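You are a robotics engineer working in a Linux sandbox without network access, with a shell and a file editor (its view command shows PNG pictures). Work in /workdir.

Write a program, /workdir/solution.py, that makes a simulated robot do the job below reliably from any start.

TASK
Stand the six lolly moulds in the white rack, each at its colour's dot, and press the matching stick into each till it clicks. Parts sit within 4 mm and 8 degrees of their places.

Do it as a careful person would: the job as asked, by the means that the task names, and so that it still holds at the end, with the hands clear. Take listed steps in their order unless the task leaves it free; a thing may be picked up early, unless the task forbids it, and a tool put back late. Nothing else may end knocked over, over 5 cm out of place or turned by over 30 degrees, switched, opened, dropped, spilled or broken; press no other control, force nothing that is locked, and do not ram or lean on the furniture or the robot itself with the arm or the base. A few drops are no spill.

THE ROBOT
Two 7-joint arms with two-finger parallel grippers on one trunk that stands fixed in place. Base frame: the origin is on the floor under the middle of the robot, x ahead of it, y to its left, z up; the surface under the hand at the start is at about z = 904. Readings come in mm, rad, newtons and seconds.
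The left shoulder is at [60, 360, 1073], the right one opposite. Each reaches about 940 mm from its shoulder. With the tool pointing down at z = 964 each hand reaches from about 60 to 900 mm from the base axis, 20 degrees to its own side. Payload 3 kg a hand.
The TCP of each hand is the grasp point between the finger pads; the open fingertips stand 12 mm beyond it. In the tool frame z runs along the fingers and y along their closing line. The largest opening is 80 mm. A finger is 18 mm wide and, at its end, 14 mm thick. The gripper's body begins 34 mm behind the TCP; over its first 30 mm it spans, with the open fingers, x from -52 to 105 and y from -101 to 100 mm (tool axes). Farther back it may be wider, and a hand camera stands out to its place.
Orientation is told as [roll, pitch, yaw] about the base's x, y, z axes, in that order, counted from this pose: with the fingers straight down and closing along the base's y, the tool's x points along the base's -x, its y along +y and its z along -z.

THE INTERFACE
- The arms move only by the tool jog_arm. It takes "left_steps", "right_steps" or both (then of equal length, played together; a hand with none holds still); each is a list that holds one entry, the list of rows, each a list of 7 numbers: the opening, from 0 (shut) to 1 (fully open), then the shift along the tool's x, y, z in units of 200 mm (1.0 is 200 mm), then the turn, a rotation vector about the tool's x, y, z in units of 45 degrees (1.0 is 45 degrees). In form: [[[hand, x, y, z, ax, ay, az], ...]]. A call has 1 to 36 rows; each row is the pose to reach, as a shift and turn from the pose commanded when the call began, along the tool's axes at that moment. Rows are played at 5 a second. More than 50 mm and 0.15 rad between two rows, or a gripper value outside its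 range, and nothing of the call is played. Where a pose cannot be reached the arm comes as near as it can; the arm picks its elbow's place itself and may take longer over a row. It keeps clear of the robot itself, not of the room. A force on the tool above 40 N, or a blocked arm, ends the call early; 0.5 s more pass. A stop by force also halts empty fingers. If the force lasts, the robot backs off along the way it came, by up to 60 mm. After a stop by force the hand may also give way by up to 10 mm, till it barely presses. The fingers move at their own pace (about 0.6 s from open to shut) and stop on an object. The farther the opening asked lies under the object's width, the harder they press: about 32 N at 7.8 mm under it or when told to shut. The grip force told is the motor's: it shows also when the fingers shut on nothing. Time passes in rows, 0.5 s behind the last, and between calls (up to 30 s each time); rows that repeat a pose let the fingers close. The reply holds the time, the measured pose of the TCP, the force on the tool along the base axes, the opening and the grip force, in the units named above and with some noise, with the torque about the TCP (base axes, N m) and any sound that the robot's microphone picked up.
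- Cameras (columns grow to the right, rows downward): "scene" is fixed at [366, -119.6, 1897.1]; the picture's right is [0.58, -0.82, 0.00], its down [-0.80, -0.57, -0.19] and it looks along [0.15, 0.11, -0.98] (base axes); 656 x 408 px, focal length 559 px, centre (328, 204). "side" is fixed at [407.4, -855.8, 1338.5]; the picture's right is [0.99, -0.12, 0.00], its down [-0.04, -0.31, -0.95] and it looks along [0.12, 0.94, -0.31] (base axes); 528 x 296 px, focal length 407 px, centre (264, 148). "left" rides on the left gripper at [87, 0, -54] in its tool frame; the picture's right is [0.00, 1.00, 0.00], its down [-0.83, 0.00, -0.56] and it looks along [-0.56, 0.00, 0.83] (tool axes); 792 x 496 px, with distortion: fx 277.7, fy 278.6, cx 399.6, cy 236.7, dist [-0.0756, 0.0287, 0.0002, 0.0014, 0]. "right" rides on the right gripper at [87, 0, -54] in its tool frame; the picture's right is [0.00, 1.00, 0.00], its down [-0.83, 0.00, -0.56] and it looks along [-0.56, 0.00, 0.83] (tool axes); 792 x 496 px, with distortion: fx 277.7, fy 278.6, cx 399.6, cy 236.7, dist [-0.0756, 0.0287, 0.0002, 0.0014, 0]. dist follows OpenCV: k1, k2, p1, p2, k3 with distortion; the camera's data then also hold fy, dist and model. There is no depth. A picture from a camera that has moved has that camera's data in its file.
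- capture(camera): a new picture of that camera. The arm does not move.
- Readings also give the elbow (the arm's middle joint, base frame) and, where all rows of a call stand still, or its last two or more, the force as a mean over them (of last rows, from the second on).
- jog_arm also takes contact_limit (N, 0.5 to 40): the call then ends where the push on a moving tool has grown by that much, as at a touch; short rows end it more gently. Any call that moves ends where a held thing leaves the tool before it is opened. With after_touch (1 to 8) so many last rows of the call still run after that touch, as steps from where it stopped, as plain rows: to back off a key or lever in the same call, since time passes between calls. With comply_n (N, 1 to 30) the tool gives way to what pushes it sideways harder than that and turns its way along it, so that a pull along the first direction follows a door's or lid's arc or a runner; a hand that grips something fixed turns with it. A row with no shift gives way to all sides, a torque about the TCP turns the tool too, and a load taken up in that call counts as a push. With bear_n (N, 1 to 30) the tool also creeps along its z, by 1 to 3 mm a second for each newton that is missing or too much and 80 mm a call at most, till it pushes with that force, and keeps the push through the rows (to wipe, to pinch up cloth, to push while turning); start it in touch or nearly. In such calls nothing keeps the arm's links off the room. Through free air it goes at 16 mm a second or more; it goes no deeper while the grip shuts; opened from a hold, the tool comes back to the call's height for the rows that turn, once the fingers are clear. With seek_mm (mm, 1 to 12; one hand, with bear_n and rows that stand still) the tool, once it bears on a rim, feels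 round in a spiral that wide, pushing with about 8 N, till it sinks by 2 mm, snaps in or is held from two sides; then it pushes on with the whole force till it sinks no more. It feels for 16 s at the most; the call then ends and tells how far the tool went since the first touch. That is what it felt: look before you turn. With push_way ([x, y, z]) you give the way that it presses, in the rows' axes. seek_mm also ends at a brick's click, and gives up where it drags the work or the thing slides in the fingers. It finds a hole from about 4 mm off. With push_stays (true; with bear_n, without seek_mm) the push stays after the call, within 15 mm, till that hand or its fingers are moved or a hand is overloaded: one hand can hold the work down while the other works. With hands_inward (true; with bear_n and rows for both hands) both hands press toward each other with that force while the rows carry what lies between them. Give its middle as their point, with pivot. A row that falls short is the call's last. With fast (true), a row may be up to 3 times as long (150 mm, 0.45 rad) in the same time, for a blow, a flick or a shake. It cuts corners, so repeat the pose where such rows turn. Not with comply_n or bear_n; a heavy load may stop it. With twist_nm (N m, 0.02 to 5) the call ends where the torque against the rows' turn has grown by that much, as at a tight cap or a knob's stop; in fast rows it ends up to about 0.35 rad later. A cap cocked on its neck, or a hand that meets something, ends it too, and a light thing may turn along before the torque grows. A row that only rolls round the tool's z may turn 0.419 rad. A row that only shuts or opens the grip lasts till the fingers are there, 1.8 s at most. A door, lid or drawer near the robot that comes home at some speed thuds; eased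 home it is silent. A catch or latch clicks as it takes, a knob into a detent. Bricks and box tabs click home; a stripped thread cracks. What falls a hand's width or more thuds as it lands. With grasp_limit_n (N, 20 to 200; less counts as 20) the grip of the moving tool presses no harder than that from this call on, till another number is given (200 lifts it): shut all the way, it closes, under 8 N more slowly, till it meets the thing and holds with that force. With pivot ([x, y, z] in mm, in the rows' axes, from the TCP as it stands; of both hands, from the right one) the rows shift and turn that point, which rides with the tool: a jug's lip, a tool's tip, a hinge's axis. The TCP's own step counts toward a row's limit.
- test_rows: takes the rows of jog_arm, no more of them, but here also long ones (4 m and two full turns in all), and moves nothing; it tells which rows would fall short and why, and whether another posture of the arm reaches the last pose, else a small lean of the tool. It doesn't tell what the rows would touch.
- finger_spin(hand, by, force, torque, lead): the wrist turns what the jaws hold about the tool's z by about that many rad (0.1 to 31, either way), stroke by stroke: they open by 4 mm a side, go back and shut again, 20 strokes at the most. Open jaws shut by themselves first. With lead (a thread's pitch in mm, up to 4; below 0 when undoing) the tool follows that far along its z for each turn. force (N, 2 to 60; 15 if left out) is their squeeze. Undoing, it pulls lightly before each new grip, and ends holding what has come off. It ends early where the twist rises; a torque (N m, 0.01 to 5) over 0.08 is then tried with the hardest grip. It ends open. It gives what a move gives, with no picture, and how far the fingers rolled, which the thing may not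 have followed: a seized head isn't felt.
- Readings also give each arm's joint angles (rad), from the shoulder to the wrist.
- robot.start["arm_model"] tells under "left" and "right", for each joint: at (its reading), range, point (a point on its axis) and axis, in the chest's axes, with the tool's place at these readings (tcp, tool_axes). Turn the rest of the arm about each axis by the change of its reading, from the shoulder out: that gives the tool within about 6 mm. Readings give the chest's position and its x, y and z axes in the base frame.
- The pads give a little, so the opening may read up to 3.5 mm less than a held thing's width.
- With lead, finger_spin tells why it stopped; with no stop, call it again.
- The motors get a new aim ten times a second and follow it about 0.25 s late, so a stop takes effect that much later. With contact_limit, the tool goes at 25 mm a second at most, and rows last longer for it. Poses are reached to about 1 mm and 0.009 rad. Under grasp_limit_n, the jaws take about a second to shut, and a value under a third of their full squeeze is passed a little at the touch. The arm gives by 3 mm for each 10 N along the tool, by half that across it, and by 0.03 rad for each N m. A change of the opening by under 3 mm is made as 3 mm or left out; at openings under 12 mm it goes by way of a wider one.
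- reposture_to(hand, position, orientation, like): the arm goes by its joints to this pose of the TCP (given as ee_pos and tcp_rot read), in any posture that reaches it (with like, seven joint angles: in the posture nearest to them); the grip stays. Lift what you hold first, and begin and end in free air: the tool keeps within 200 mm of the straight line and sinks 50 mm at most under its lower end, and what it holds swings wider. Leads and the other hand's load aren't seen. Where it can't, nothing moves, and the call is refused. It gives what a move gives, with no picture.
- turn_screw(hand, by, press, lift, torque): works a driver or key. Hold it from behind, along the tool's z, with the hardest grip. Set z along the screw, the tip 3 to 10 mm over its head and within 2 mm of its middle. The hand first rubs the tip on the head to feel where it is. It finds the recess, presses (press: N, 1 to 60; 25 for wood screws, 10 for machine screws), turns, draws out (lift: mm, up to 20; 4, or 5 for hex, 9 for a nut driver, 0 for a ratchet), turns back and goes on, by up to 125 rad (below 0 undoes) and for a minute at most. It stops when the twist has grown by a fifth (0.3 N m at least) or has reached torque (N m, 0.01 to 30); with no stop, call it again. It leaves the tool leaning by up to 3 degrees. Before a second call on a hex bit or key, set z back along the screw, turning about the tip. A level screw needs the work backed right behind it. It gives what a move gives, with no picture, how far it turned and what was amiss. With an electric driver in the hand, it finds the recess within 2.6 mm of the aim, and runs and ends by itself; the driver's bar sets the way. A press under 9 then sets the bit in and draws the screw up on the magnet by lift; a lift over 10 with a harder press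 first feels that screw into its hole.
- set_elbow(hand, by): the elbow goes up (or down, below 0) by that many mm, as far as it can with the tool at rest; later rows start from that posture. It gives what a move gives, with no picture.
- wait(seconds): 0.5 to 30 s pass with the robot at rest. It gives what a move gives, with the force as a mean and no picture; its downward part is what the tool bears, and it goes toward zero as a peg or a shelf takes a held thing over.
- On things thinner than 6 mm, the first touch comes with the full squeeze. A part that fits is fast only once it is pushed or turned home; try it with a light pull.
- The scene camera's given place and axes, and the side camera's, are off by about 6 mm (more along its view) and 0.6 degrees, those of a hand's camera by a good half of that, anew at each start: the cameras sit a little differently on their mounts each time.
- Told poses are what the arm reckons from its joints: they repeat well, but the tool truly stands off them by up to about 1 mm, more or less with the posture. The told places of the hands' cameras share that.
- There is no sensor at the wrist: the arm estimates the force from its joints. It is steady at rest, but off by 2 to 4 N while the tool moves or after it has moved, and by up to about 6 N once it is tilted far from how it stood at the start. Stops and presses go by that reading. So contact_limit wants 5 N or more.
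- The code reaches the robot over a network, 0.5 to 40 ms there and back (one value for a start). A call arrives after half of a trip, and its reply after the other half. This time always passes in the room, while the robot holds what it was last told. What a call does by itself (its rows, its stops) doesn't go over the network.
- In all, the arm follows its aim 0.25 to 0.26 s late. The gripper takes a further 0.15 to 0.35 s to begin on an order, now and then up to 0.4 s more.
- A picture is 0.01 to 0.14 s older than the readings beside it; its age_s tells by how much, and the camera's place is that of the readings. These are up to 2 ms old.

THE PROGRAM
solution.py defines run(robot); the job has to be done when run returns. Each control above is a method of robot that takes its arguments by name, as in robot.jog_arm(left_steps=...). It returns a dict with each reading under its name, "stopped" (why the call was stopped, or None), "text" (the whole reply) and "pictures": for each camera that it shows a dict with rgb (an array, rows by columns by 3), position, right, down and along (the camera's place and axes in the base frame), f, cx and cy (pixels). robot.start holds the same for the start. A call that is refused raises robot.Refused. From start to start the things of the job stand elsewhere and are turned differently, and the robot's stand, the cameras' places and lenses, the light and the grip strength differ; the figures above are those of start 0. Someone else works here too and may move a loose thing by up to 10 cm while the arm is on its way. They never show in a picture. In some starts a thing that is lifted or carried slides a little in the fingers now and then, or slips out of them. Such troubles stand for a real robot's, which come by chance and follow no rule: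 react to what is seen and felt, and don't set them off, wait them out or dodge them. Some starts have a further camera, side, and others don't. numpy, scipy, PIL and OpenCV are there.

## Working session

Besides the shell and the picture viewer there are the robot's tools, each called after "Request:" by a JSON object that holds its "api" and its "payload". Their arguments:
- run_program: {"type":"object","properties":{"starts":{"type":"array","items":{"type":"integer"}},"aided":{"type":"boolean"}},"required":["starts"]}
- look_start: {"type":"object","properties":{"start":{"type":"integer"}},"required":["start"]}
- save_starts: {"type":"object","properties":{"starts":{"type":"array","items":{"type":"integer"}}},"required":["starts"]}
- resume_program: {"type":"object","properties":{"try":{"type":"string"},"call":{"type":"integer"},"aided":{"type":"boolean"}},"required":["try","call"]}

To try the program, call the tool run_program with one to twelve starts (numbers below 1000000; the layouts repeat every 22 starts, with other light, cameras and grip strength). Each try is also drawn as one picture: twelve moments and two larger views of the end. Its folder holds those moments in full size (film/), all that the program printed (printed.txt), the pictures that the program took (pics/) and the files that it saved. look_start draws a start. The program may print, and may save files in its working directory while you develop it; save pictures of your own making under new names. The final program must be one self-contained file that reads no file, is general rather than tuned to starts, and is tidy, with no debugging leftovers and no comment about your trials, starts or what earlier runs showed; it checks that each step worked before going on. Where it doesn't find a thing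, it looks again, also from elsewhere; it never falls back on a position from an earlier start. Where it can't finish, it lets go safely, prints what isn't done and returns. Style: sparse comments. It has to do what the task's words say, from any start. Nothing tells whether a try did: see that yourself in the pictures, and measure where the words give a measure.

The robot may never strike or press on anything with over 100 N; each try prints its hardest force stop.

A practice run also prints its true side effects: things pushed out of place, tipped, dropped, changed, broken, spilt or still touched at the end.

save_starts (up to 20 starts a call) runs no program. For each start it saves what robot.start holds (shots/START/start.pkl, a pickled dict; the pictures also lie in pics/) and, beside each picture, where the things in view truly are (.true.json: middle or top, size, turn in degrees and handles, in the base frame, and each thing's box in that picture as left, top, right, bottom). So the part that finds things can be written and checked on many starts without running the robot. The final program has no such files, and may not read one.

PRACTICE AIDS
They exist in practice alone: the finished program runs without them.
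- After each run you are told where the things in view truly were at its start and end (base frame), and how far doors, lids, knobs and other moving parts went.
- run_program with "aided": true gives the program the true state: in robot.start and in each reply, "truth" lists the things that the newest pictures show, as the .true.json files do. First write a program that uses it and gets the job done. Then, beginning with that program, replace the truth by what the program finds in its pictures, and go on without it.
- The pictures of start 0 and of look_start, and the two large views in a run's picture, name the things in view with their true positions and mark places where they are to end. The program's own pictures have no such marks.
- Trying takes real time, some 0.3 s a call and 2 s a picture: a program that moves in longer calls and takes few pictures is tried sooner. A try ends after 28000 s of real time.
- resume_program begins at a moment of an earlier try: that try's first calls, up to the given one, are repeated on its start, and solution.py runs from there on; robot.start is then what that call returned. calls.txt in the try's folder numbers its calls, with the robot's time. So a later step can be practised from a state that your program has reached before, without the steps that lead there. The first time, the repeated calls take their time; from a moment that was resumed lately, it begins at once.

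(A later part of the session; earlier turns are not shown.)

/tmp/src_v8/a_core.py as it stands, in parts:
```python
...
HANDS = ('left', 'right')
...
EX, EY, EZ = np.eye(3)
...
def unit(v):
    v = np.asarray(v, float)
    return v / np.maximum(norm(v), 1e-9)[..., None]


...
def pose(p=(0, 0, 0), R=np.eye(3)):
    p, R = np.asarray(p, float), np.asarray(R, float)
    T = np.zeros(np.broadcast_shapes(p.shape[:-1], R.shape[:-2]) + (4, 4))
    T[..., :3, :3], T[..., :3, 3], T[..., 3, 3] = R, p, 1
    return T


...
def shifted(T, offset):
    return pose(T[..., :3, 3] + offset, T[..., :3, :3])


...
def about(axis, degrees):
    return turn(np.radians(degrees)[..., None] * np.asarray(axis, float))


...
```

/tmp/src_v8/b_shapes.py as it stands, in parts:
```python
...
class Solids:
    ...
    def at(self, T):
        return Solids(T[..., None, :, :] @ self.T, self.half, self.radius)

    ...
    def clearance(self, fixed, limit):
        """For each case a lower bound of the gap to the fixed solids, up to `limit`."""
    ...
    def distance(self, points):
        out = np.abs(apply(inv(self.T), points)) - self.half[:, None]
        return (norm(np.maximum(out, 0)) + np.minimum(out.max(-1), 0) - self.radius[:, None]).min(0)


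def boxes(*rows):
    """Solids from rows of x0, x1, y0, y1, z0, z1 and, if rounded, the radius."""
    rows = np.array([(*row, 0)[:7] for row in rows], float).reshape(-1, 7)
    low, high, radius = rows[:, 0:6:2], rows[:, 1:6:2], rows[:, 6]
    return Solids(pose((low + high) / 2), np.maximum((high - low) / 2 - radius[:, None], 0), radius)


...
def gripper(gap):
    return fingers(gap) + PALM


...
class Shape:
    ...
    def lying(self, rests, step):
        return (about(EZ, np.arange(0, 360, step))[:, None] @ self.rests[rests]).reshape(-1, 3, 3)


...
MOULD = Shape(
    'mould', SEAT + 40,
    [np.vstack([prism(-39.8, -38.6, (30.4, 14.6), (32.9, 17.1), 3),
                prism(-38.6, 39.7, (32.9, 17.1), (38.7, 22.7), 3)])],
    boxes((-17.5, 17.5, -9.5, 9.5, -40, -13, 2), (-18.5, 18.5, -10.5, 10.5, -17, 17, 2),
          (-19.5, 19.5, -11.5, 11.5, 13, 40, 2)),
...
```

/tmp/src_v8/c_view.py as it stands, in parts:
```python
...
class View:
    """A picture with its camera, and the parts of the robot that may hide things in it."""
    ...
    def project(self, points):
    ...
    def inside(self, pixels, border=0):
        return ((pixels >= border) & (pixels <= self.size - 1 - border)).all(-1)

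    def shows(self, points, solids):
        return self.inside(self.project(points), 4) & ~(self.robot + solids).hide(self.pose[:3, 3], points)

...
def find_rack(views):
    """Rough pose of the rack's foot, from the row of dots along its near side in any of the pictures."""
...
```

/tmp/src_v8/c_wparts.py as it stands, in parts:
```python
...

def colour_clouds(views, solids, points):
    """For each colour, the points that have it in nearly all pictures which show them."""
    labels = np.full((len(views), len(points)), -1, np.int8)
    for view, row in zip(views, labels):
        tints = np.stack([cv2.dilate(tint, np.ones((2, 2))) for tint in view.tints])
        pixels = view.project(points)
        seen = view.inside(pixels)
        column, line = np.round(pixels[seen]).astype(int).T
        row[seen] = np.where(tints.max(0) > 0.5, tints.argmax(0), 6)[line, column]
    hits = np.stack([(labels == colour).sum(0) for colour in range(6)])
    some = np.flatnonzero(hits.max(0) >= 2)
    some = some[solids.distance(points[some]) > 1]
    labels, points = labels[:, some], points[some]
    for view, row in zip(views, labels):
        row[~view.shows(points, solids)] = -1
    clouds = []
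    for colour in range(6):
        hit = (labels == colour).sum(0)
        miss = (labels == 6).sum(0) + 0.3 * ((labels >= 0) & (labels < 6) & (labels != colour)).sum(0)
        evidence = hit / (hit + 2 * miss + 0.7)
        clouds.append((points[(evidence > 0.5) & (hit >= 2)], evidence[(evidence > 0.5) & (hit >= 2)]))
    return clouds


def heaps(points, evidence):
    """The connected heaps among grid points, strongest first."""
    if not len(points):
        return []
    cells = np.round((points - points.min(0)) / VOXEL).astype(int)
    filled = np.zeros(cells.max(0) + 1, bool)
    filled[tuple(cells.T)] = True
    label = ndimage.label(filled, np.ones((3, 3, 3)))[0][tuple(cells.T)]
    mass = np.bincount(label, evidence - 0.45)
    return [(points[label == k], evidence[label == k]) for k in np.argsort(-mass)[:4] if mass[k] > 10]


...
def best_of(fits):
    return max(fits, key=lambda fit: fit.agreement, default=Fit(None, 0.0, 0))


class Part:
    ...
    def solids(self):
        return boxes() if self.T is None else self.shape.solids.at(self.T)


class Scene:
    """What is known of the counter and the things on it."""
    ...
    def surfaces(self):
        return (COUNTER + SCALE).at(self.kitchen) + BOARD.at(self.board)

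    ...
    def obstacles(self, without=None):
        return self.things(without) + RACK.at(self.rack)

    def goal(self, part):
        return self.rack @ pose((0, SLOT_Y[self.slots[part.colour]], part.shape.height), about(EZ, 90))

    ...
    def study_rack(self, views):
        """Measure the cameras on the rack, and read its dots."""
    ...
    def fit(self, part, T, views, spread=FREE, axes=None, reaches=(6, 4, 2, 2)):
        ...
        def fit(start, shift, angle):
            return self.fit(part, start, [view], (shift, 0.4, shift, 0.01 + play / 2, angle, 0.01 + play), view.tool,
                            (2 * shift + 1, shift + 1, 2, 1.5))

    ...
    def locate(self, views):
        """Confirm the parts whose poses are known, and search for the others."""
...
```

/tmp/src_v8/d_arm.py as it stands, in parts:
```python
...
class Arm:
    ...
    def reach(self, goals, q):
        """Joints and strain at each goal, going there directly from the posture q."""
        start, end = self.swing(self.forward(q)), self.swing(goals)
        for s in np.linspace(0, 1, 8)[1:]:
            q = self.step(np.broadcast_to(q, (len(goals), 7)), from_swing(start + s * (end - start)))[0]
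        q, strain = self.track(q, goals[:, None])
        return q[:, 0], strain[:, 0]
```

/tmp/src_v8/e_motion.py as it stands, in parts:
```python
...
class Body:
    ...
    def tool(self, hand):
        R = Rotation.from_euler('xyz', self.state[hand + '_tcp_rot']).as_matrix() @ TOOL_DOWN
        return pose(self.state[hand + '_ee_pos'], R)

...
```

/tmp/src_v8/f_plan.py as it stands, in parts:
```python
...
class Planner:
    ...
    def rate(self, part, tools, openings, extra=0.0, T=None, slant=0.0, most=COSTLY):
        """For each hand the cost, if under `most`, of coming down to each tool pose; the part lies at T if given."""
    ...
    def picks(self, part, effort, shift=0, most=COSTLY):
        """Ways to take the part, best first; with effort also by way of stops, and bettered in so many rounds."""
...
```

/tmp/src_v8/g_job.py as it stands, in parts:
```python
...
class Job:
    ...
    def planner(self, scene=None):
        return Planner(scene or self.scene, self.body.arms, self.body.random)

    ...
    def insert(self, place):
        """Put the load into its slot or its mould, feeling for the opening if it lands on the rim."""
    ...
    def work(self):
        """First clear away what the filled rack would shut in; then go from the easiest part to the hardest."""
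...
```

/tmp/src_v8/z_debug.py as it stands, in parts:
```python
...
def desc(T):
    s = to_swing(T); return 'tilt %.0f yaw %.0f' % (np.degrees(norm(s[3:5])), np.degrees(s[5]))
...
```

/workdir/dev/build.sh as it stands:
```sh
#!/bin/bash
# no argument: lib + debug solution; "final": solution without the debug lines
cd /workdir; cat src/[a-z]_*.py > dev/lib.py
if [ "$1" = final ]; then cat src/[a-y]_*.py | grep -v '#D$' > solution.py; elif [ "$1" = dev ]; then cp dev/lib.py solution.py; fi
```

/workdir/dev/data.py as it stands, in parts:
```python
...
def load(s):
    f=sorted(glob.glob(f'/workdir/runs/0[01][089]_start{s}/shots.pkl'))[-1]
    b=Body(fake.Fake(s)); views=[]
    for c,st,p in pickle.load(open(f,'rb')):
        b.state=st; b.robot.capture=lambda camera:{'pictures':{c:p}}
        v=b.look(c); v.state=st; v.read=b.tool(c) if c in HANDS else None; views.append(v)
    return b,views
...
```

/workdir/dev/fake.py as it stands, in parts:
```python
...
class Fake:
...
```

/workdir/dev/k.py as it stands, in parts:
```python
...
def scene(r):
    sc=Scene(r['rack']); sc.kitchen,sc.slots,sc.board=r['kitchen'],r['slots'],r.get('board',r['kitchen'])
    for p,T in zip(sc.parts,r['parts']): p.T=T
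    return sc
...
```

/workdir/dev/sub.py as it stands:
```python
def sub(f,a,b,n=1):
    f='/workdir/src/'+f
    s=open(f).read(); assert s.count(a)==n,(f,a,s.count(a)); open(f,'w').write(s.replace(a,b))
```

View /workdir/runs/033_start2003/film.png

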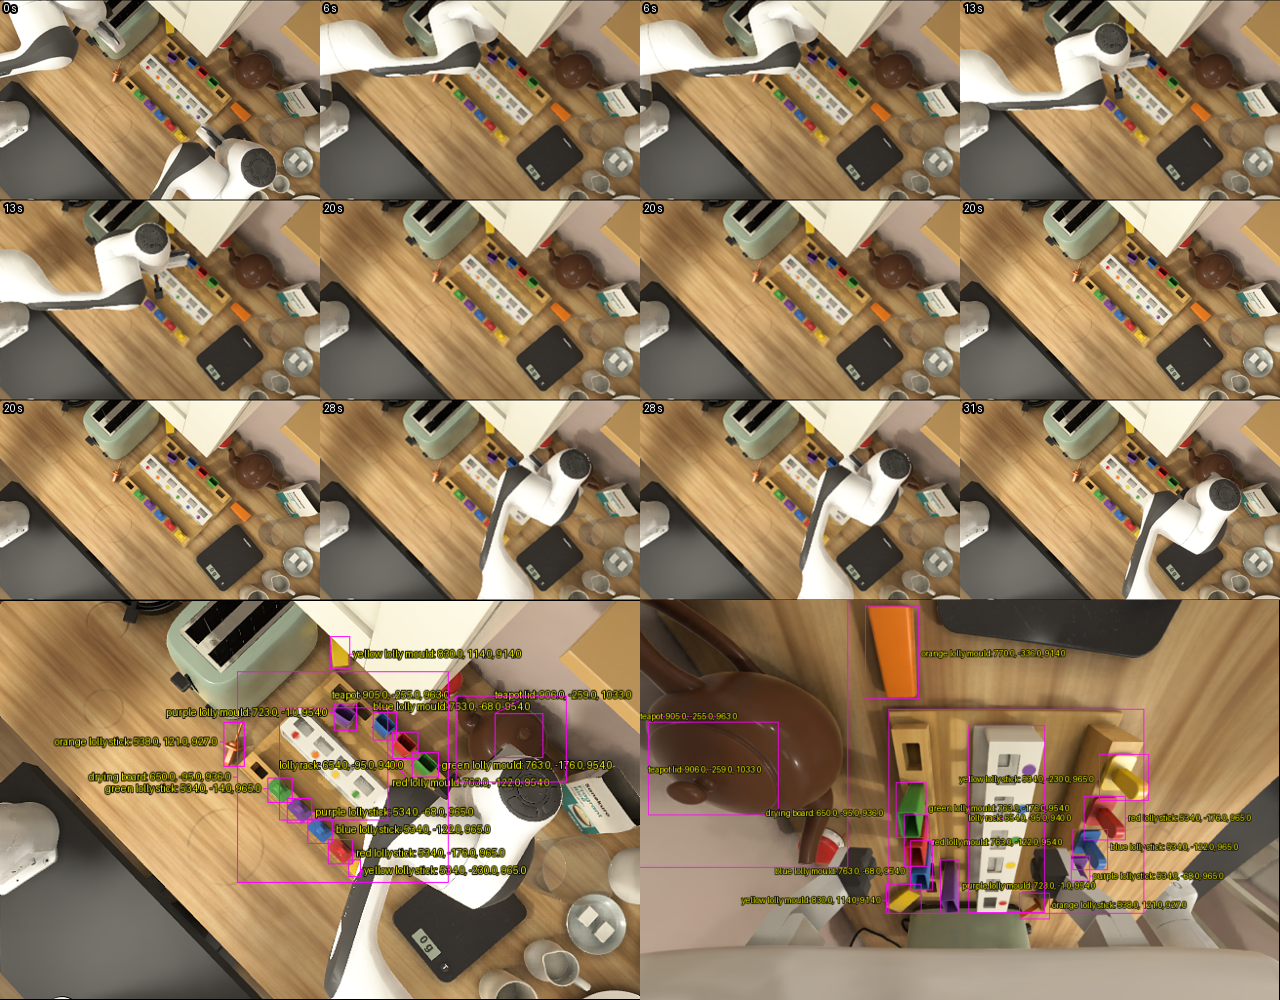

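```bash
cd /workdir; cat runs/033_start2003/pics/004_left.json; echo; cat dev/k.py; cat > dev/t_mem.py <<'EOF'
import sys,json,glob,resource,time,pickle
from k import *
import fake
from PIL import Image
def rss(): return resource.getrusage(resource.RUSAGE_SELF).ru_maxrss//1024
run=sys.argv[1]; j=Job(fake.Fake(int(sys.argv[2]))); print('start',rss())
views=[]
for f in sorted(glob.glob(f'/workdir/runs/{run}/pics/*.png'))[:40]:
    n=int(f.split('/')[-1][:3]); name=f.split('_')[-1][:-4]
    if n==0 or len(views)>=9: continue
    p=json.load(open(f[:-4]+'.json')); p['rgb']=np.array(Image.open(f).convert('RGB'))
    views.append(View(name,p,j.body.mounts[name],boxes(),80 if name in HANDS else 0))
j.scene=Scene(find_rack(views)); print('rack',rss())
t=time.process_time(); j.scene.study_rack(views); print('study',rss(),time.process_time()-t)
j.scene.locate(views); print('locate',rss(),time.process_time()-t,[p.name for p in j.scene.parts if p.T is None])
class Stop(Exception): pass
def stop(*a): raise Stop(a[0].name)
j.take=stop; j.drag=stop
try: j.work()
except Stop as e: print(e)
print('work',rss(),time.process_time()-t)
EOF
cd dev; bash build.sh; OMP_NUM_THREADS=1 python3 t_mem.py 033_start2003 1
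```

```text
{"position": [710.5, 123.7, 1170.5], "right": [1.0, -0.0078, 0.0], "down": [-0.0066, -0.8296, 0.5583], "along": [-0.0043, -0.5583, -0.8296], "f": 277.7, "cx": 399.6, "cy": 236.7, "fy": 278.6, "dist": [-0.0756, 0.0287, 0.0002, 0.0014, 0], "model": "radial", "age_s": 0.043}
"""Replay of kept records."""
import sys; sys.path.insert(0,'/workdir/dev')
from lib import *
import glob
from geo import tile
def records(run):
    f=open(glob.glob(f'/workdir/runs/{run}*/kept.pkl')[0] if '_' not in run else f'/workdir/runs/{run}/kept.pkl','rb'); out=[]
    while True:
        try: out.append(pickle.load(f))
        except EOFError: return out
def views(r):
    out=[]
    for d in r['views']:
        m=Mount(); m.offset,m.white=d['offset'],d['white']
        v=View.__new__(View); v.name,v.mount,v.gap,v.told,v.focal,v.centre,v.dist=d['name'],m,d['gap'],d['told'],d['focal'],d['centre'],d['dist']
        v.rgb=np.ascontiguousarray(cv2.imdecode(d['jpg'],1)[...,::-1]); v.size=np.array(v.rgb.shape[1::-1]); v.tool=v.told@inv(CAMERA_MOUNT); v.robot=Solids(*d['robot']); out.append(v)
    return out
def scene(r):
    sc=Scene(r['rack']); sc.kitchen,sc.slots,sc.board=r['kitchen'],r['slots'],r.get('board',r['kitchen'])
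    for p,T in zip(sc.parts,r['parts']): p.T=T
    return sc
def crop(v,sc,part,Ts,size=420,mm=75):
    P=Ts[0][:3,3]; c=v.project(P); rr=mm*v.focal[0]/norm(v.local(P)); k=size/2/rr
    M=np.array([[k,0,-(c[0]-rr)*k],[0,k,-(c[1]-rr)*k]])
    im=cv2.warpAffine(np.ascontiguousarray(v.rgb[...,::-1]),M,(size,size),flags=cv2.INTER_CUBIC)
    for T,col in zip(Ts,((255,255,255),(0,255,0),(255,0,255))):
        p,_=outline(v,part.shape.pieces,T,3); sh=v.shows(p,sc.obstacles(part))
        for q,s in zip(v.project(p),sh): cv2.circle(im,tuple(np.round(M[:,:2]@q+M[:,2]).astype(int)),1 if s else 0,col,-1)
    return im
if __name__=='__main__':
    R=records(sys.argv[1]); ims=[]
    for t in sys.argv[2:]:
        for r in R:
            if int(r['time'])==int(t) and r['part'] is not None:
                sc=scene(r); v=views(r)[0]; im=crop(v,sc,sc.parts[r['part']],[r['T']]); cv2.putText(im,t+' '+r['kind'],(5,15),0,.5,(0,255,255),1); ims.append(im)
    cv2.imwrite('/workdir/v/a.png',tile(ims,min(3,len(ims))))
start 103
rack 161
study 274 3.964665229
locate 689 28.785911963 []
orange stick
work 689 71.229809731
```

```bash
cd /workdir; python3 - <<'EOF'
import sys,re; sys.path.insert(0,'dev')
from sub import sub
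s=open('src/c_wparts.py').read()
old=s[s.index('def colour_clouds'):s.index('def heaps')]
new='''def colour_evidence(views, images, solids, points):
    """The free points that show coloured and, for each colour, how well the pictures agree that they have it."""
    labels, colours = np.full((len(views), len(points)), -1, np.int8), np.arange(6)[:, None, None]
    for view, image, row in zip(views, images, labels):
        pixels = view.project(points)
        seen = view.inside(pixels)
        column, line = np.round(pixels[seen]).astype(int).T
        row[seen] = image[line, column]
    some = np.flatnonzero((labels == colours).sum(1).max(0) >= 2)
    some = some[solids.distance(points[some]) > 1]
    labels, points = labels[:, some], points[some]
    for view, row in zip(views, labels):
        row[~view.shows(points, solids)] = -1
    hits = (labels == colours).sum(1)
    misses = (labels == 6).sum(0) + 0.3 * (hits.sum(0) - hits)
    return points, (hits / (hits + 2 * misses + 0.7) * (hits >= 2)).T


def colour_clouds(views, solids, points):
    """For each colour, the points that have it in nearly all pictures which show them, and their evidence."""
    tints = (np.stack([cv2.dilate(tint, np.ones((2, 2))) for tint in view.tints]) for view in views)
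    images = [np.where(tint.max(0) > 0.5, tint.argmax(0), 6).astype(np.int8) for tint in tints]
    pieces = [colour_evidence(views, images, solids, some) for some in np.array_split(points, 40)]
    points, evidence = map(np.vstack, zip(*pieces))
    return [(points[column > 0.5], column[column > 0.5]) for column in evidence.T]


'''
open('/tmp/old_cc.py','w').write(old.replace('def colour_clouds','def old_clouds'))
sub('c_wparts.py',old,new)
EOF
bash dev/build.sh; cd dev; sed -i 's/^j.scene.locate(views)/if len(sys.argv)>3:\n    exec(open("\/tmp\/old_cc.py").read()); P=grid(np.arange(-380, 300, VOXEL), np.arange(-440, 440, VOXEL), np.arange(3, 145, VOXEL)).reshape(-1,3)+j.scene.kitchen[:3,3]\n    t=time.process_time(); A=colour_clouds(views,j.scene.obstacles(),P); t1=time.process_time(); B=old_clouds(views,j.scene.obstacles(),P); print(t1-t,time.process_time()-t1,[(len(a[0]),np.allclose(a[0],b[0]),np.allclose(a[1],b[1])) for a,b in zip(A,B)]); sys.exit()\nj.scene.locate(views)/' t_mem.py; OMP_NUM_THREADS=1 python3 t_mem.py 033_start2003 1 cmp & OMP_NUM_THREADS=1 python3 t_mem.py 033_start2003 1; wait
```

```text
start 103
rack 162
study 275 2.9739245490000004
1.4884344999999994 1.9564677389999998 [(3034, True, True), (7449, True, True), (3212, True, True), (2308, True, True), (1980, True, True), (2151, True, True)]
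start 103
rack 162
study 273 2.9011417
locate 361 22.595430544 []
orange stick
work 361 59.274594743
```

View /workdir/runs/033_start2007/film.png

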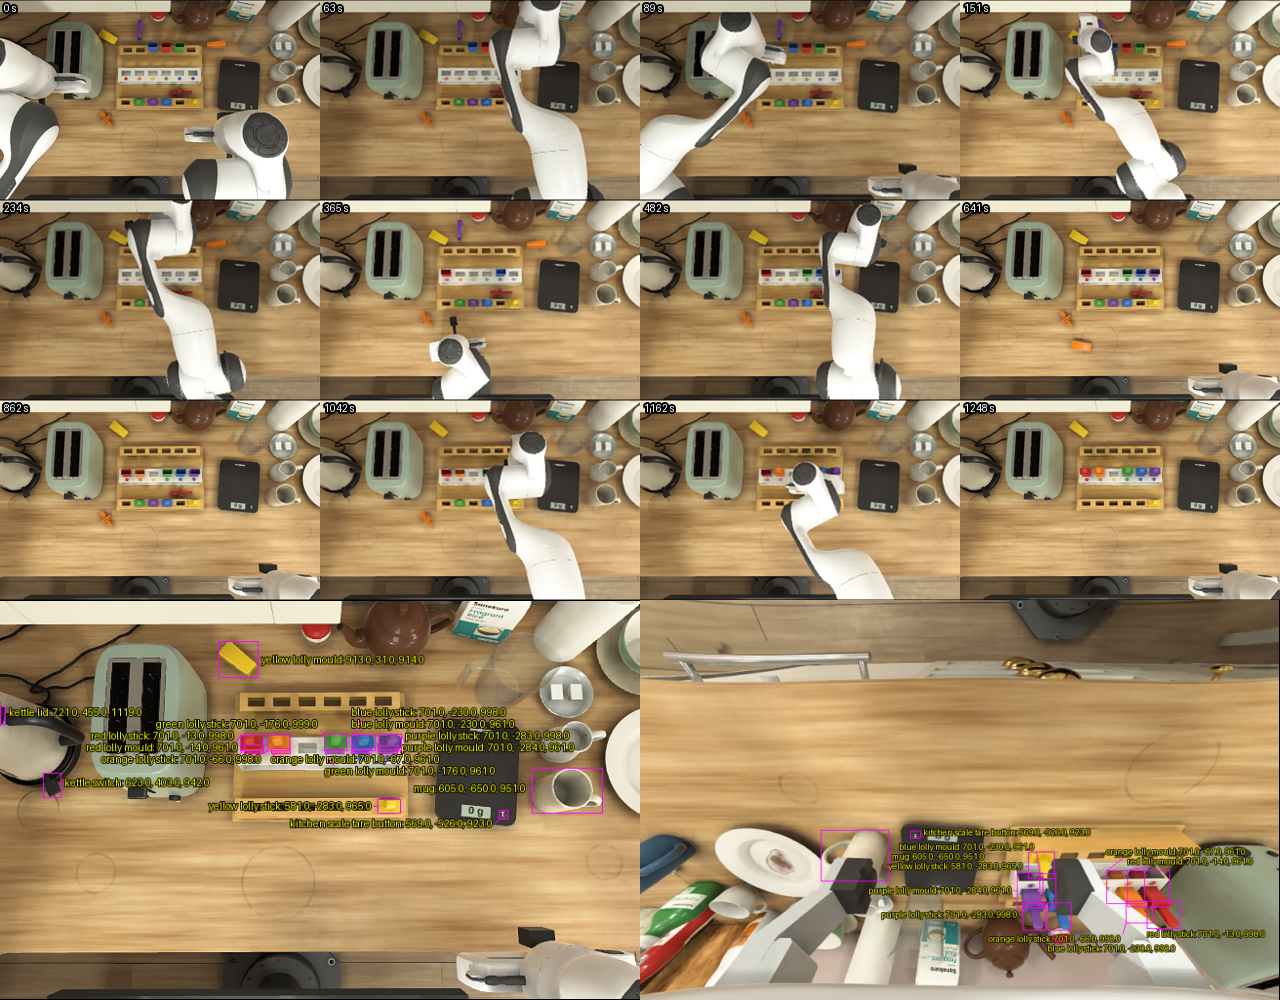

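```bash
cd /workdir; awk '$2>690 && $2<900' runs/033_start2007/calls.txt | tr '\n' ';'; echo; python3 - <<'EOF'
import glob,json
for f in sorted(glob.glob('/workdir/runs/033_start2007/pics/*.json')):
    p=json.load(open(f)); n=int(f.split('/')[-1][:3])
    if p['position'][0]>780 or n<0: print(f.split('/')[-1],p['position'],p['along'])
EOF
```

```text
229 690.4 s jog_arm;230 690.4 s capture;231 692.8 s jog_arm;232 694.4 s jog_arm;233 695.9 s jog_arm;234 696.0 s capture;235 709.7 s jog_arm;236 709.8 s capture;237 712.5 s jog_arm;238 713.6 s jog_arm;239 715.4 s jog_arm;240 722.9 s reposture_to;241 726.5 s jog_arm;242 729.5 s jog_arm;243 729.5 s capture;244 732.1 s jog_arm;245 733.0 s jog_arm;246 734.5 s jog_arm;247 734.5 s capture;248 740.0 s jog_arm;249 740.0 s capture;250 745.0 s jog_arm;251 745.9 s jog_arm;252 747.2 s jog_arm;253 765.6 s jog_arm;254 765.6 s capture;255 768.8 s jog_arm;256 770.3 s jog_arm;257 771.4 s jog_arm;258 773.4 s jog_arm;259 780.1 s jog_arm;260 784.2 s jog_arm;261 784.2 s capture;262 788.0 s jog_arm;263 788.0 s capture;264 789.8 s reposture_to;265 791.7 s jog_arm;266 791.8 s capture;267 793.9 s jog_arm;268 794.0 s capture;269 797.1 s jog_arm;270 797.2 s capture;271 799.3 s reposture_to;272 801.4 s jog_arm;273 801.4 s capture;274 803.6 s jog_arm;275 803.6 s capture;276 805.9 s jog_arm;277 805.9 s capture;278 809.7 s jog_arm;279 809.7 s capture;280 841.3 s reposture_to;281 844.9 s jog_arm;282 848.7 s jog_arm;283 848.7 s capture;284 852.3 s jog_arm;285 852.3 s capture;286 854.9 s jog_arm;287 855.0 s capture;288 856.7 s reposture_to;289 859.1 s jog_arm;290 859.1 s capture;291 862.3 s jog_arm;292 862.3 s capture;293 864.5 s jog_arm;294 864.5 s capture;295 866.9 s jog_arm;296 866.9 s capture;297 869.5 s jog_arm;298 869.5 s capture;299 873.1 s jog_arm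;300 873.1 s capture;
029_right.json [849.3, 55.3, 1078.3] [0.2646, 0.0351, -0.9638]
063_right.json [827.0, -89.0, 1034.1] [0.2268, 0.8135, -0.5356]
096_right.json [809.2, -49.8, 1100.1] [0.0001, -0.3312, -0.9436]
102_right.json [809.9, -51.5, 1156.9] [-0.002, -0.3229, -0.9464]
112_right.json [808.7, -241.8, 1082.5] [0.0029, 0.5916, -0.8062]
117_right.json [810.1, -241.9, 1116.8] [0.004, 0.596, -0.803]
126_right.json [879.9, -227.2, 1100.5] [-0.327, -0.0019, -0.945]
131_right.json [879.5, -227.2, 1114.4] [-0.3265, -0.0024, -0.9452]
154_right.json [920.0, -60.8, 1057.4] [-0.1083, 0.0211, -0.9939]
158_right.json [919.4, -61.3, 1057.7] [-0.1081, 0.0157, -0.994]
181_right.json [796.2, -444.7, 1049.8] [0.3121, 0.4489, -0.8372]
185_right.json [785.5, -439.1, 1110.2] [0.324, 0.4465, -0.834]
290_right.json [893.9, 13.0, 1068.4] [-0.1618, 0.0088, -0.9868]
315_right.json [785.2, -395.6, 1170.9] [-0.0276, 0.5633, -0.8258]
359_right.json [790.7, -386.9, 1171.0] [-0.0452, 0.5597, -0.8275]
```

```bash
cd /workdir; ls runs/033_start2007/pics | grep png | awk -F_ '$1>=285 && $1<=325' | tr '\n' ' '; cat > dev/t_2007.py <<'EOF'
import sys,json,glob,resource,time,pickle
from k import *
import fake
from PIL import Image
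np.set_printoptions(precision=1,suppress=True,linewidth=200)
run='033_start2007'; j=Job(fake.Fake(5))
def load(lo,hi):
    views=[]
    for f in sorted(glob.glob(f'/workdir/runs/{run}/pics/*.png')):
        n=int(f.split('/')[-1][:3]); name=f.split('_')[-1][:-4]
        if not lo<=n<=hi: continue
        p=json.load(open(f[:-4]+'.json')); p['rgb']=np.array(Image.open(f).convert('RGB'))
        views.append(View(name,p,j.body.mounts[name],boxes(),80 if name in HANDS else 0))
    return views
V=load(1,27); j.scene=sc=Scene(find_rack(V)); sc.study_rack(V)
y=sc.parts[2]
v=load(290,290)[0]; print(v.tool, desc(v.tool))
T0=pose((876,28,914),about(EZ,150)@MOULD.rests[0])
best=best_of(sc.fit(y,pose((876,28,914),R),[v]) for R in MOULD.lying([0],15)); print(best)
cv2.imwrite('/workdir/v/a.png',v.rgb[...,::-1])
pickle.dump(dict(rack=sc.rack,kitchen=sc.kitchen,board=sc.board,slots=sc.slots,T=best.T,tool=v.tool),open('/tmp/y2007.pkl','wb'))
EOF
cd dev; OMP_NUM_THREADS=1 python3 t_2007.py
```

```text
290_right.png 297_left.png 299_left.png 302_left.png 304_left.png 306_scene.png 309_right.png 311_right.png 313_right.png 315_right.png 320_left.png 322_left.png 324_left.png [[  0.8   0.5   0.4 843.2]
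 [  0.4  -0.9   0.3  -6.3]
 [  0.4  -0.1  -0.9 981.9]
 [  0.    0.    0.    1. ]] tilt 27 yaw -152
Fit(T=array([[  0.9,   0.1,   0.5, 874.7],
       [ -0.5,   0. ,   0.9,  30.4],
       [  0. ,  -1. ,   0. , 915. ],
       [  0. ,   0. ,   0. ,   1. ]]), agreement=np.float64(0.9199481594718357), seen=111)
```

View /workdir/runs/033_start2007/pics/290_right.png

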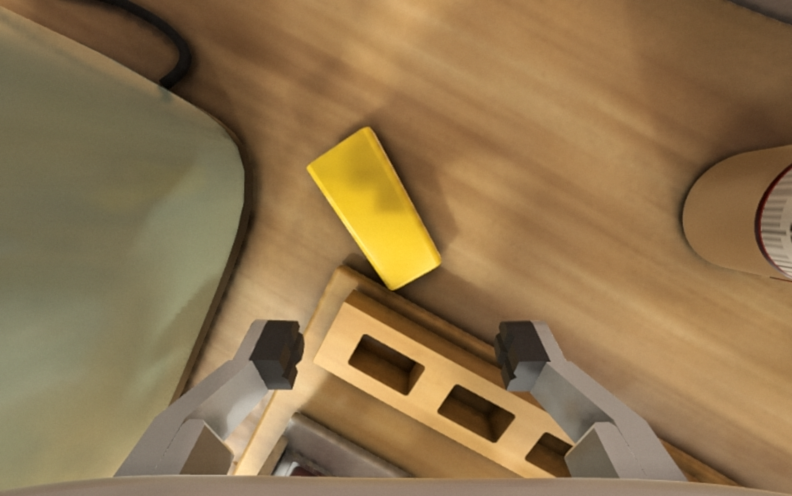

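```bash
cd /workdir; cat > dev/t_map.py <<'EOF'
from k import *
import fake,time
np.set_printoptions(precision=1,suppress=True,linewidth=200)
D=pickle.load(open('/tmp/y2007.pkl','rb')); L=pickle.load(open('layouts.pkl','rb'))
j=Job(fake.Fake(5)); j.scene=sc=scene(L[5]); y=sc.parts[2]
for p in sc.parts[:6]:
    if p is not y: p.T=sc.goal(p)
y.T=D['T']
pl=j.planner()
def show(pk):
    ch=pk.change
    return '%.1f %s %s hold %s w%.0f op%.0f skew %.0f %.0f lean %.0f'%(pk.cost,pk.hand,desc(pk.tool),pk.hold[:3,3],pk.width,pk.opening,*np.degrees(ch[[3,5,4]]))
if __name__=='__main__':
  for s in eval(sys.argv[1]):
    t=time.process_time(); P=pl.picks(y,20,np.array([*s,0.]),400)
    print(s,y.T[:2,3]+s,show(P[0]),'| %.0fs'%(time.process_time()-t),flush=True)
EOF
cd dev; (OMP_NUM_THREADS=1 python3 t_map.py "[(0,0),(0,-25),(0,-50),(0,-80),(0,-130),(0,-170),(0,-200)]" > /tmp/a.txt &  OMP_NUM_THREADS=1 python3 t_map.py "[(10,-25),(10,-50),(10,-80),(15,-110),(10,-130),(20,-130),(20,-80)]" > /tmp/b.txt; wait); cat /tmp/a.txt /tmp/b.txt
```

```text
(0, 0) [874.7  30.4] 18.2 right tilt 26 yaw 26 hold [  0.  -14.5 -30.1] w39 op74 skew 7 32 lean -9 | 9s
(0, -25) [874.7   5.4] 19.8 right tilt 25 yaw -161 hold [  0.  -14.6 -19.5] w39 op80 skew -10 39 lean -7 | 3s
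(0, -50) [874.7 -19.6] 21.5 right tilt 25 yaw 16 hold [  0.  -14.6 -16.7] w39 op80 skew 10 42 lean 7 | 3s
(0, -80) [874.7 -49.6] 20.5 right tilt 20 yaw 16 hold [  0.  -14.2 -24.3] w39 op80 skew 5 43 lean -3 | 3s
(0, -130) [874.7 -99.6] 19.1 right tilt 18 yaw 15 hold [  0.  -14.8 -17.6] w39 op80 skew 5 44 lean -1 | 3s
(0, -170) [ 874.7 -139.6] 19.7 right tilt 16 yaw -165 hold [  0.  -13.6 -17.3] w39 op80 skew -7 43 lean -16 | 3s
(0, -200) [ 874.7 -169.6] 27.0 right tilt 22 yaw -167 hold [  0.  -14.3   9.7] w39 op80 skew -20 43 lean -1 | 3s
(10, -25) [884.7   5.4] 20.5 right tilt 26 yaw 18 hold [  0.  -10.6 -30.3] w39 op80 skew 15 39 lean -8 | 9s
(10, -50) [884.7 -19.6] 18.8 right tilt 26 yaw -158 hold [  0.  -14.5 -24.9] w39 op74 skew -9 35 lean -6 | 3s
(10, -80) [884.7 -49.6] 17.9 right tilt 22 yaw -160 hold [  0.  -14.1 -26.4] w39 op78 skew -9 38 lean 5 | 3s
(15, -110) [889.7 -79.6] 19.1 right tilt 27 yaw -153 hold [  0.  -14.3   2.8] w39 op74 skew -19 29 lean 6 | 3s
(10, -130) [884.7 -99.6] 20.8 right tilt 27 yaw -161 hold [  0.  -13.6 -19.8] w39 op80 skew -19 37 lean -8 | 4s
(20, -130) [894.7 -99.6] 31.9 right tilt 32 yaw -172 hold [  0.  -15.   -8.4] w39 op80 skew -18 47 lean 1 | 3s
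(20, -80) [894.7 -49.6] 19.6 right tilt 21 yaw 26 hold [  0.  -13.5 -26.5] w39 op77 skew 14 31 lean -1 | 3s
```

```bash
cd /workdir; cat > dev/t_map2.py <<'EOF'
from t_map import *
np.set_printoptions(precision=0,suppress=True,linewidth=220)
arm=j.body.arms['right']; surfaces,obst=sc.surfaces(),sc.obstacles(y)
for s in eval(sys.argv[1]):
    T=shifted(y.T,(*s,0)); print('shift',s,T[:3,3])
    ax=unit(T[:3,2]*(1,1,0)); cl=np.cross(ax,EZ)
    for z in (-28,-12,5,21,30):
      rows=[]
      for tilt in (15,22,30,38,45,52,60):
        best=None
        for up in (3,6,9,12,15):
          for tw in (1,-1):
            d=-EZ*np.cos(np.radians(tilt))+ax*np.sin(np.radians(tilt))
            R=np.stack([np.cross(tw*cl,d),tw*cl,d],1); tool=pose(T[:3,3]+ax*z+up*EZ,R)
            c=pl.rate(y,tool[None],51.,0,T,1.0,400)[1,0]
            g=gripper(51).at(tool); q,st=arm.reach(tool[None],arm.rest)
            info=(c,up,g.clearance(surfaces,9),g.clearance(obst,20),q[0,3],st[0],arm.solids(q).clearance(surfaces+obst+arm.keep_off,25)[0])
            if best is None or c<best[0]: best=info
        rows.append('%5.1f u%d s%.0f o%.0f e%.2f st%.1f a%.0f'%best)
      print(z,' | '.join(rows))
EOF
cd dev; OMP_NUM_THREADS=1 python3 t_map2.py "[(0,-50),(10,-80),(0,-130)]"
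```

```text
shift (0, -50) [875. -20. 915.]
-28   inf u3 s-11 o-14 e0.42 stinf a17 |   inf u3 s-11 o-15 e0.65 stinf a23 | 213.4 u15 s0 o-18 e0.93 st0.3 a20 |   inf u3 s-12 o-18 e1.05 stinf a-4 |   inf u3 s-12 o-22 e1.11 stinf a-12 |   inf u3 s-11 o-31 e1.12 stinf a-11 |   inf u3 s-20 o-25 e1.16 stinf a-22
-12   inf u3 s-11 o-10 e0.76 stinf a25 |   inf u3 s-11 o-11 e0.60 stinf a19 | 214.8 u15 s0 o-18 e0.75 st0.9 a22 |   inf u3 s-10 o-14 e0.93 stinf a-7 |   inf u3 s-10 o-20 e1.01 stinf a-12 |   inf u3 s-11 o-24 e1.04 stinf a-12 |   inf u3 s-20 o-23 e1.08 stinf a-22
5   inf u3 s-2 o-3 e0.30 stinf a-21 |   inf u3 s-2 o-5 e0.56 stinf a15 |   inf u3 s-2 o-7 e0.48 stinf a-3 |   inf u3 s-2 o-10 e0.76 stinf a-0 |   inf u3 s-3 o-12 e0.88 stinf a-9 |   inf u3 s-11 o-16 e0.93 stinf a-13 |   inf u3 s-20 o-17 e0.96 stinf a-17
21   inf u3 s-1 o1 e0.24 stinf a-80 |   inf u3 s-1 o-0 e0.49 stinf a12 |   inf u3 s-2 o-2 e0.41 stinf a-6 |   inf u3 s-2 o-4 e0.36 stinf a-24 |   inf u3 s-2 o-7 e0.70 stinf a-14 |   inf u3 s-8 o-11 e0.80 stinf a-23 |   inf u3 s-14 o-16 e0.84 stinf a-25
30   inf u3 s-1 o5 e0.06 stinf a-89 |   inf u3 s-1 o4 e0.30 stinf a-41 |   inf u3 s-2 o2 e0.80 stinf a10 |   inf u3 s-2 o-1 e0.63 stinf a-8 |   inf u3 s-2 o-6 e0.51 stinf a-20 |   inf u3 s-4 o-11 e0.70 stinf a-27 |   inf u3 s-11 o-16 e0.75 stinf a-33
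shift (10, -80) [885. -50. 915.]
-28   inf u3 s-9 o-22 e0.42 stinf a18 |   inf u3 s-9 o-22 e0.63 stinf a24 | 220.8 u15 s0 o-19 e0.91 st0.3 a24 |   inf u3 s-9 o-22 e1.03 stinf a-2 |   inf u3 s-9 o-19 e1.09 stinf a-9 |   inf u3 s-11 o-23 e1.11 stinf a-12 |   inf u3 s-20 o-22 e1.14 stinf a-21
-12   inf u3 s-1 o-22 e0.74 stinf a25 |   inf u3 s-1 o-22 e0.58 stinf a19 | 252.8 u15 s2 o-22 e0.74 st0.9 a23 |   inf u3 s-2 o-22 e0.92 stinf a-3 |   inf u3 s-2 o-22 e1.00 stinf a-14 |   inf u3 s-11 o-22 e1.03 stinf a-18 |   inf u3 s-19 o-22 e1.07 stinf a-27
5   inf u3 s-1 o-14 e0.30 stinf a-19 |   inf u3 s-1 o-20 e0.58 stinf a18 |   inf u3 s-2 o-22 e0.52 stinf a2 |   inf u3 s-2 o-22 e0.75 stinf a-5 |   inf u3 s-2 o-22 e0.87 stinf a-16 |   inf u3 s-6 o-22 e0.92 stinf a-22 |   inf u3 s-12 o-22 e0.95 stinf a-28
21   inf u3 s-1 o-1 e0.24 stinf a-80 |   inf u3 s-1 o-7 e0.50 stinf a14 |   inf u3 s-2 o-14 e0.42 stinf a-4 |   inf u3 s-2 o-22 e0.36 stinf a-23 |   inf u3 s-2 o-22 e0.69 stinf a-20 |   inf u3 s-1 o-22 e0.79 stinf a-25 |   inf u3 s-10 o-22 e0.83 stinf a-28
30   inf u3 s-1 o7 e0.09 stinf a-87 |   inf u3 s-1 o1 e0.30 stinf a-42 |   inf u3 s-2 o-7 e0.76 stinf a11 |   inf u3 s-2 o-16 e0.63 stinf a-5 |   inf u3 s-2 o-22 e0.51 stinf a-23 |   inf u3 s-1 o-22 e0.69 stinf a-26 |   inf u3 s-10 o-22 e0.75 stinf a-28
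shift (0, -130) [ 875. -100.  915.]
-28 302.3 u15 s1 o-27 e0.78 st0.8 a25 | 301.6 u15 s1 o-27 e0.98 st0.2 a25 | 305.5 u15 s0 o-27 e1.12 st0.0 a25 | 308.3 u15 s0 o-27 e1.20 stinf a17 | 306.4 u15 s0 o-27 e1.23 stinf a12 | 303.1 u15 s1 o-27 e1.25 stinf a8 |   inf u3 s-20 o-25 e1.45 stinf a-48
-12   inf u3 s-11 o-23 e0.45 stinf a25 | 325.2 u15 s1 o-29 e0.85 st0.5 a25 | 305.8 u15 s0 o-27 e1.02 st0.1 a25 |   inf u3 s-10 o-27 e1.12 stinf a3 |   inf u3 s-10 o-27 e1.16 stinf a-3 | 306.3 u15 s1 o-27 e1.18 stinf a5 |   inf u3 s-20 o-25 e1.39 stinf a-49
5   inf u3 s-2 o-33 e0.44 stinf a23 |   inf u3 s-2 o-32 e0.61 stinf a25 | 354.0 u15 s1 o-32 e0.90 st0.4 a25 |   inf u3 s-2 o-28 e1.02 stinf a1 |   inf u3 s-2 o-27 e1.08 stinf a-8 |   inf u3 s-10 o-27 e1.10 stinf a-11 |   inf u3 s-20 o-27 e1.13 stinf a-21
21   inf u3 s-1 o-38 e0.71 stinf a25 |   inf u3 s-1 o-38 e0.55 stinf a21 |   inf u3 s-2 o-38 e0.72 stinf a13 |   inf u3 s-2 o-37 e0.91 stinf a0 |   inf u3 s-2 o-34 e0.99 stinf a-10 |   inf u3 s-8 o-30 e1.02 stinf a-15 |   inf u3 s-14 o-27 e1.06 stinf a-25
30   inf u3 s-1 o-39 e0.49 stinf a25 |   inf u3 s-1 o-39 e0.47 stinf a14 |   inf u3 s-2 o-39 e0.53 stinf a7 |   inf u3 s-2 o-39 e0.82 stinf a-1 |   inf u3 s-2 o-39 e0.92 stinf a-11 |   inf u3 s-4 o-37 e0.97 stinf a-16 |   inf u3 s-10 o-34 e1.00 stinf a-25
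```

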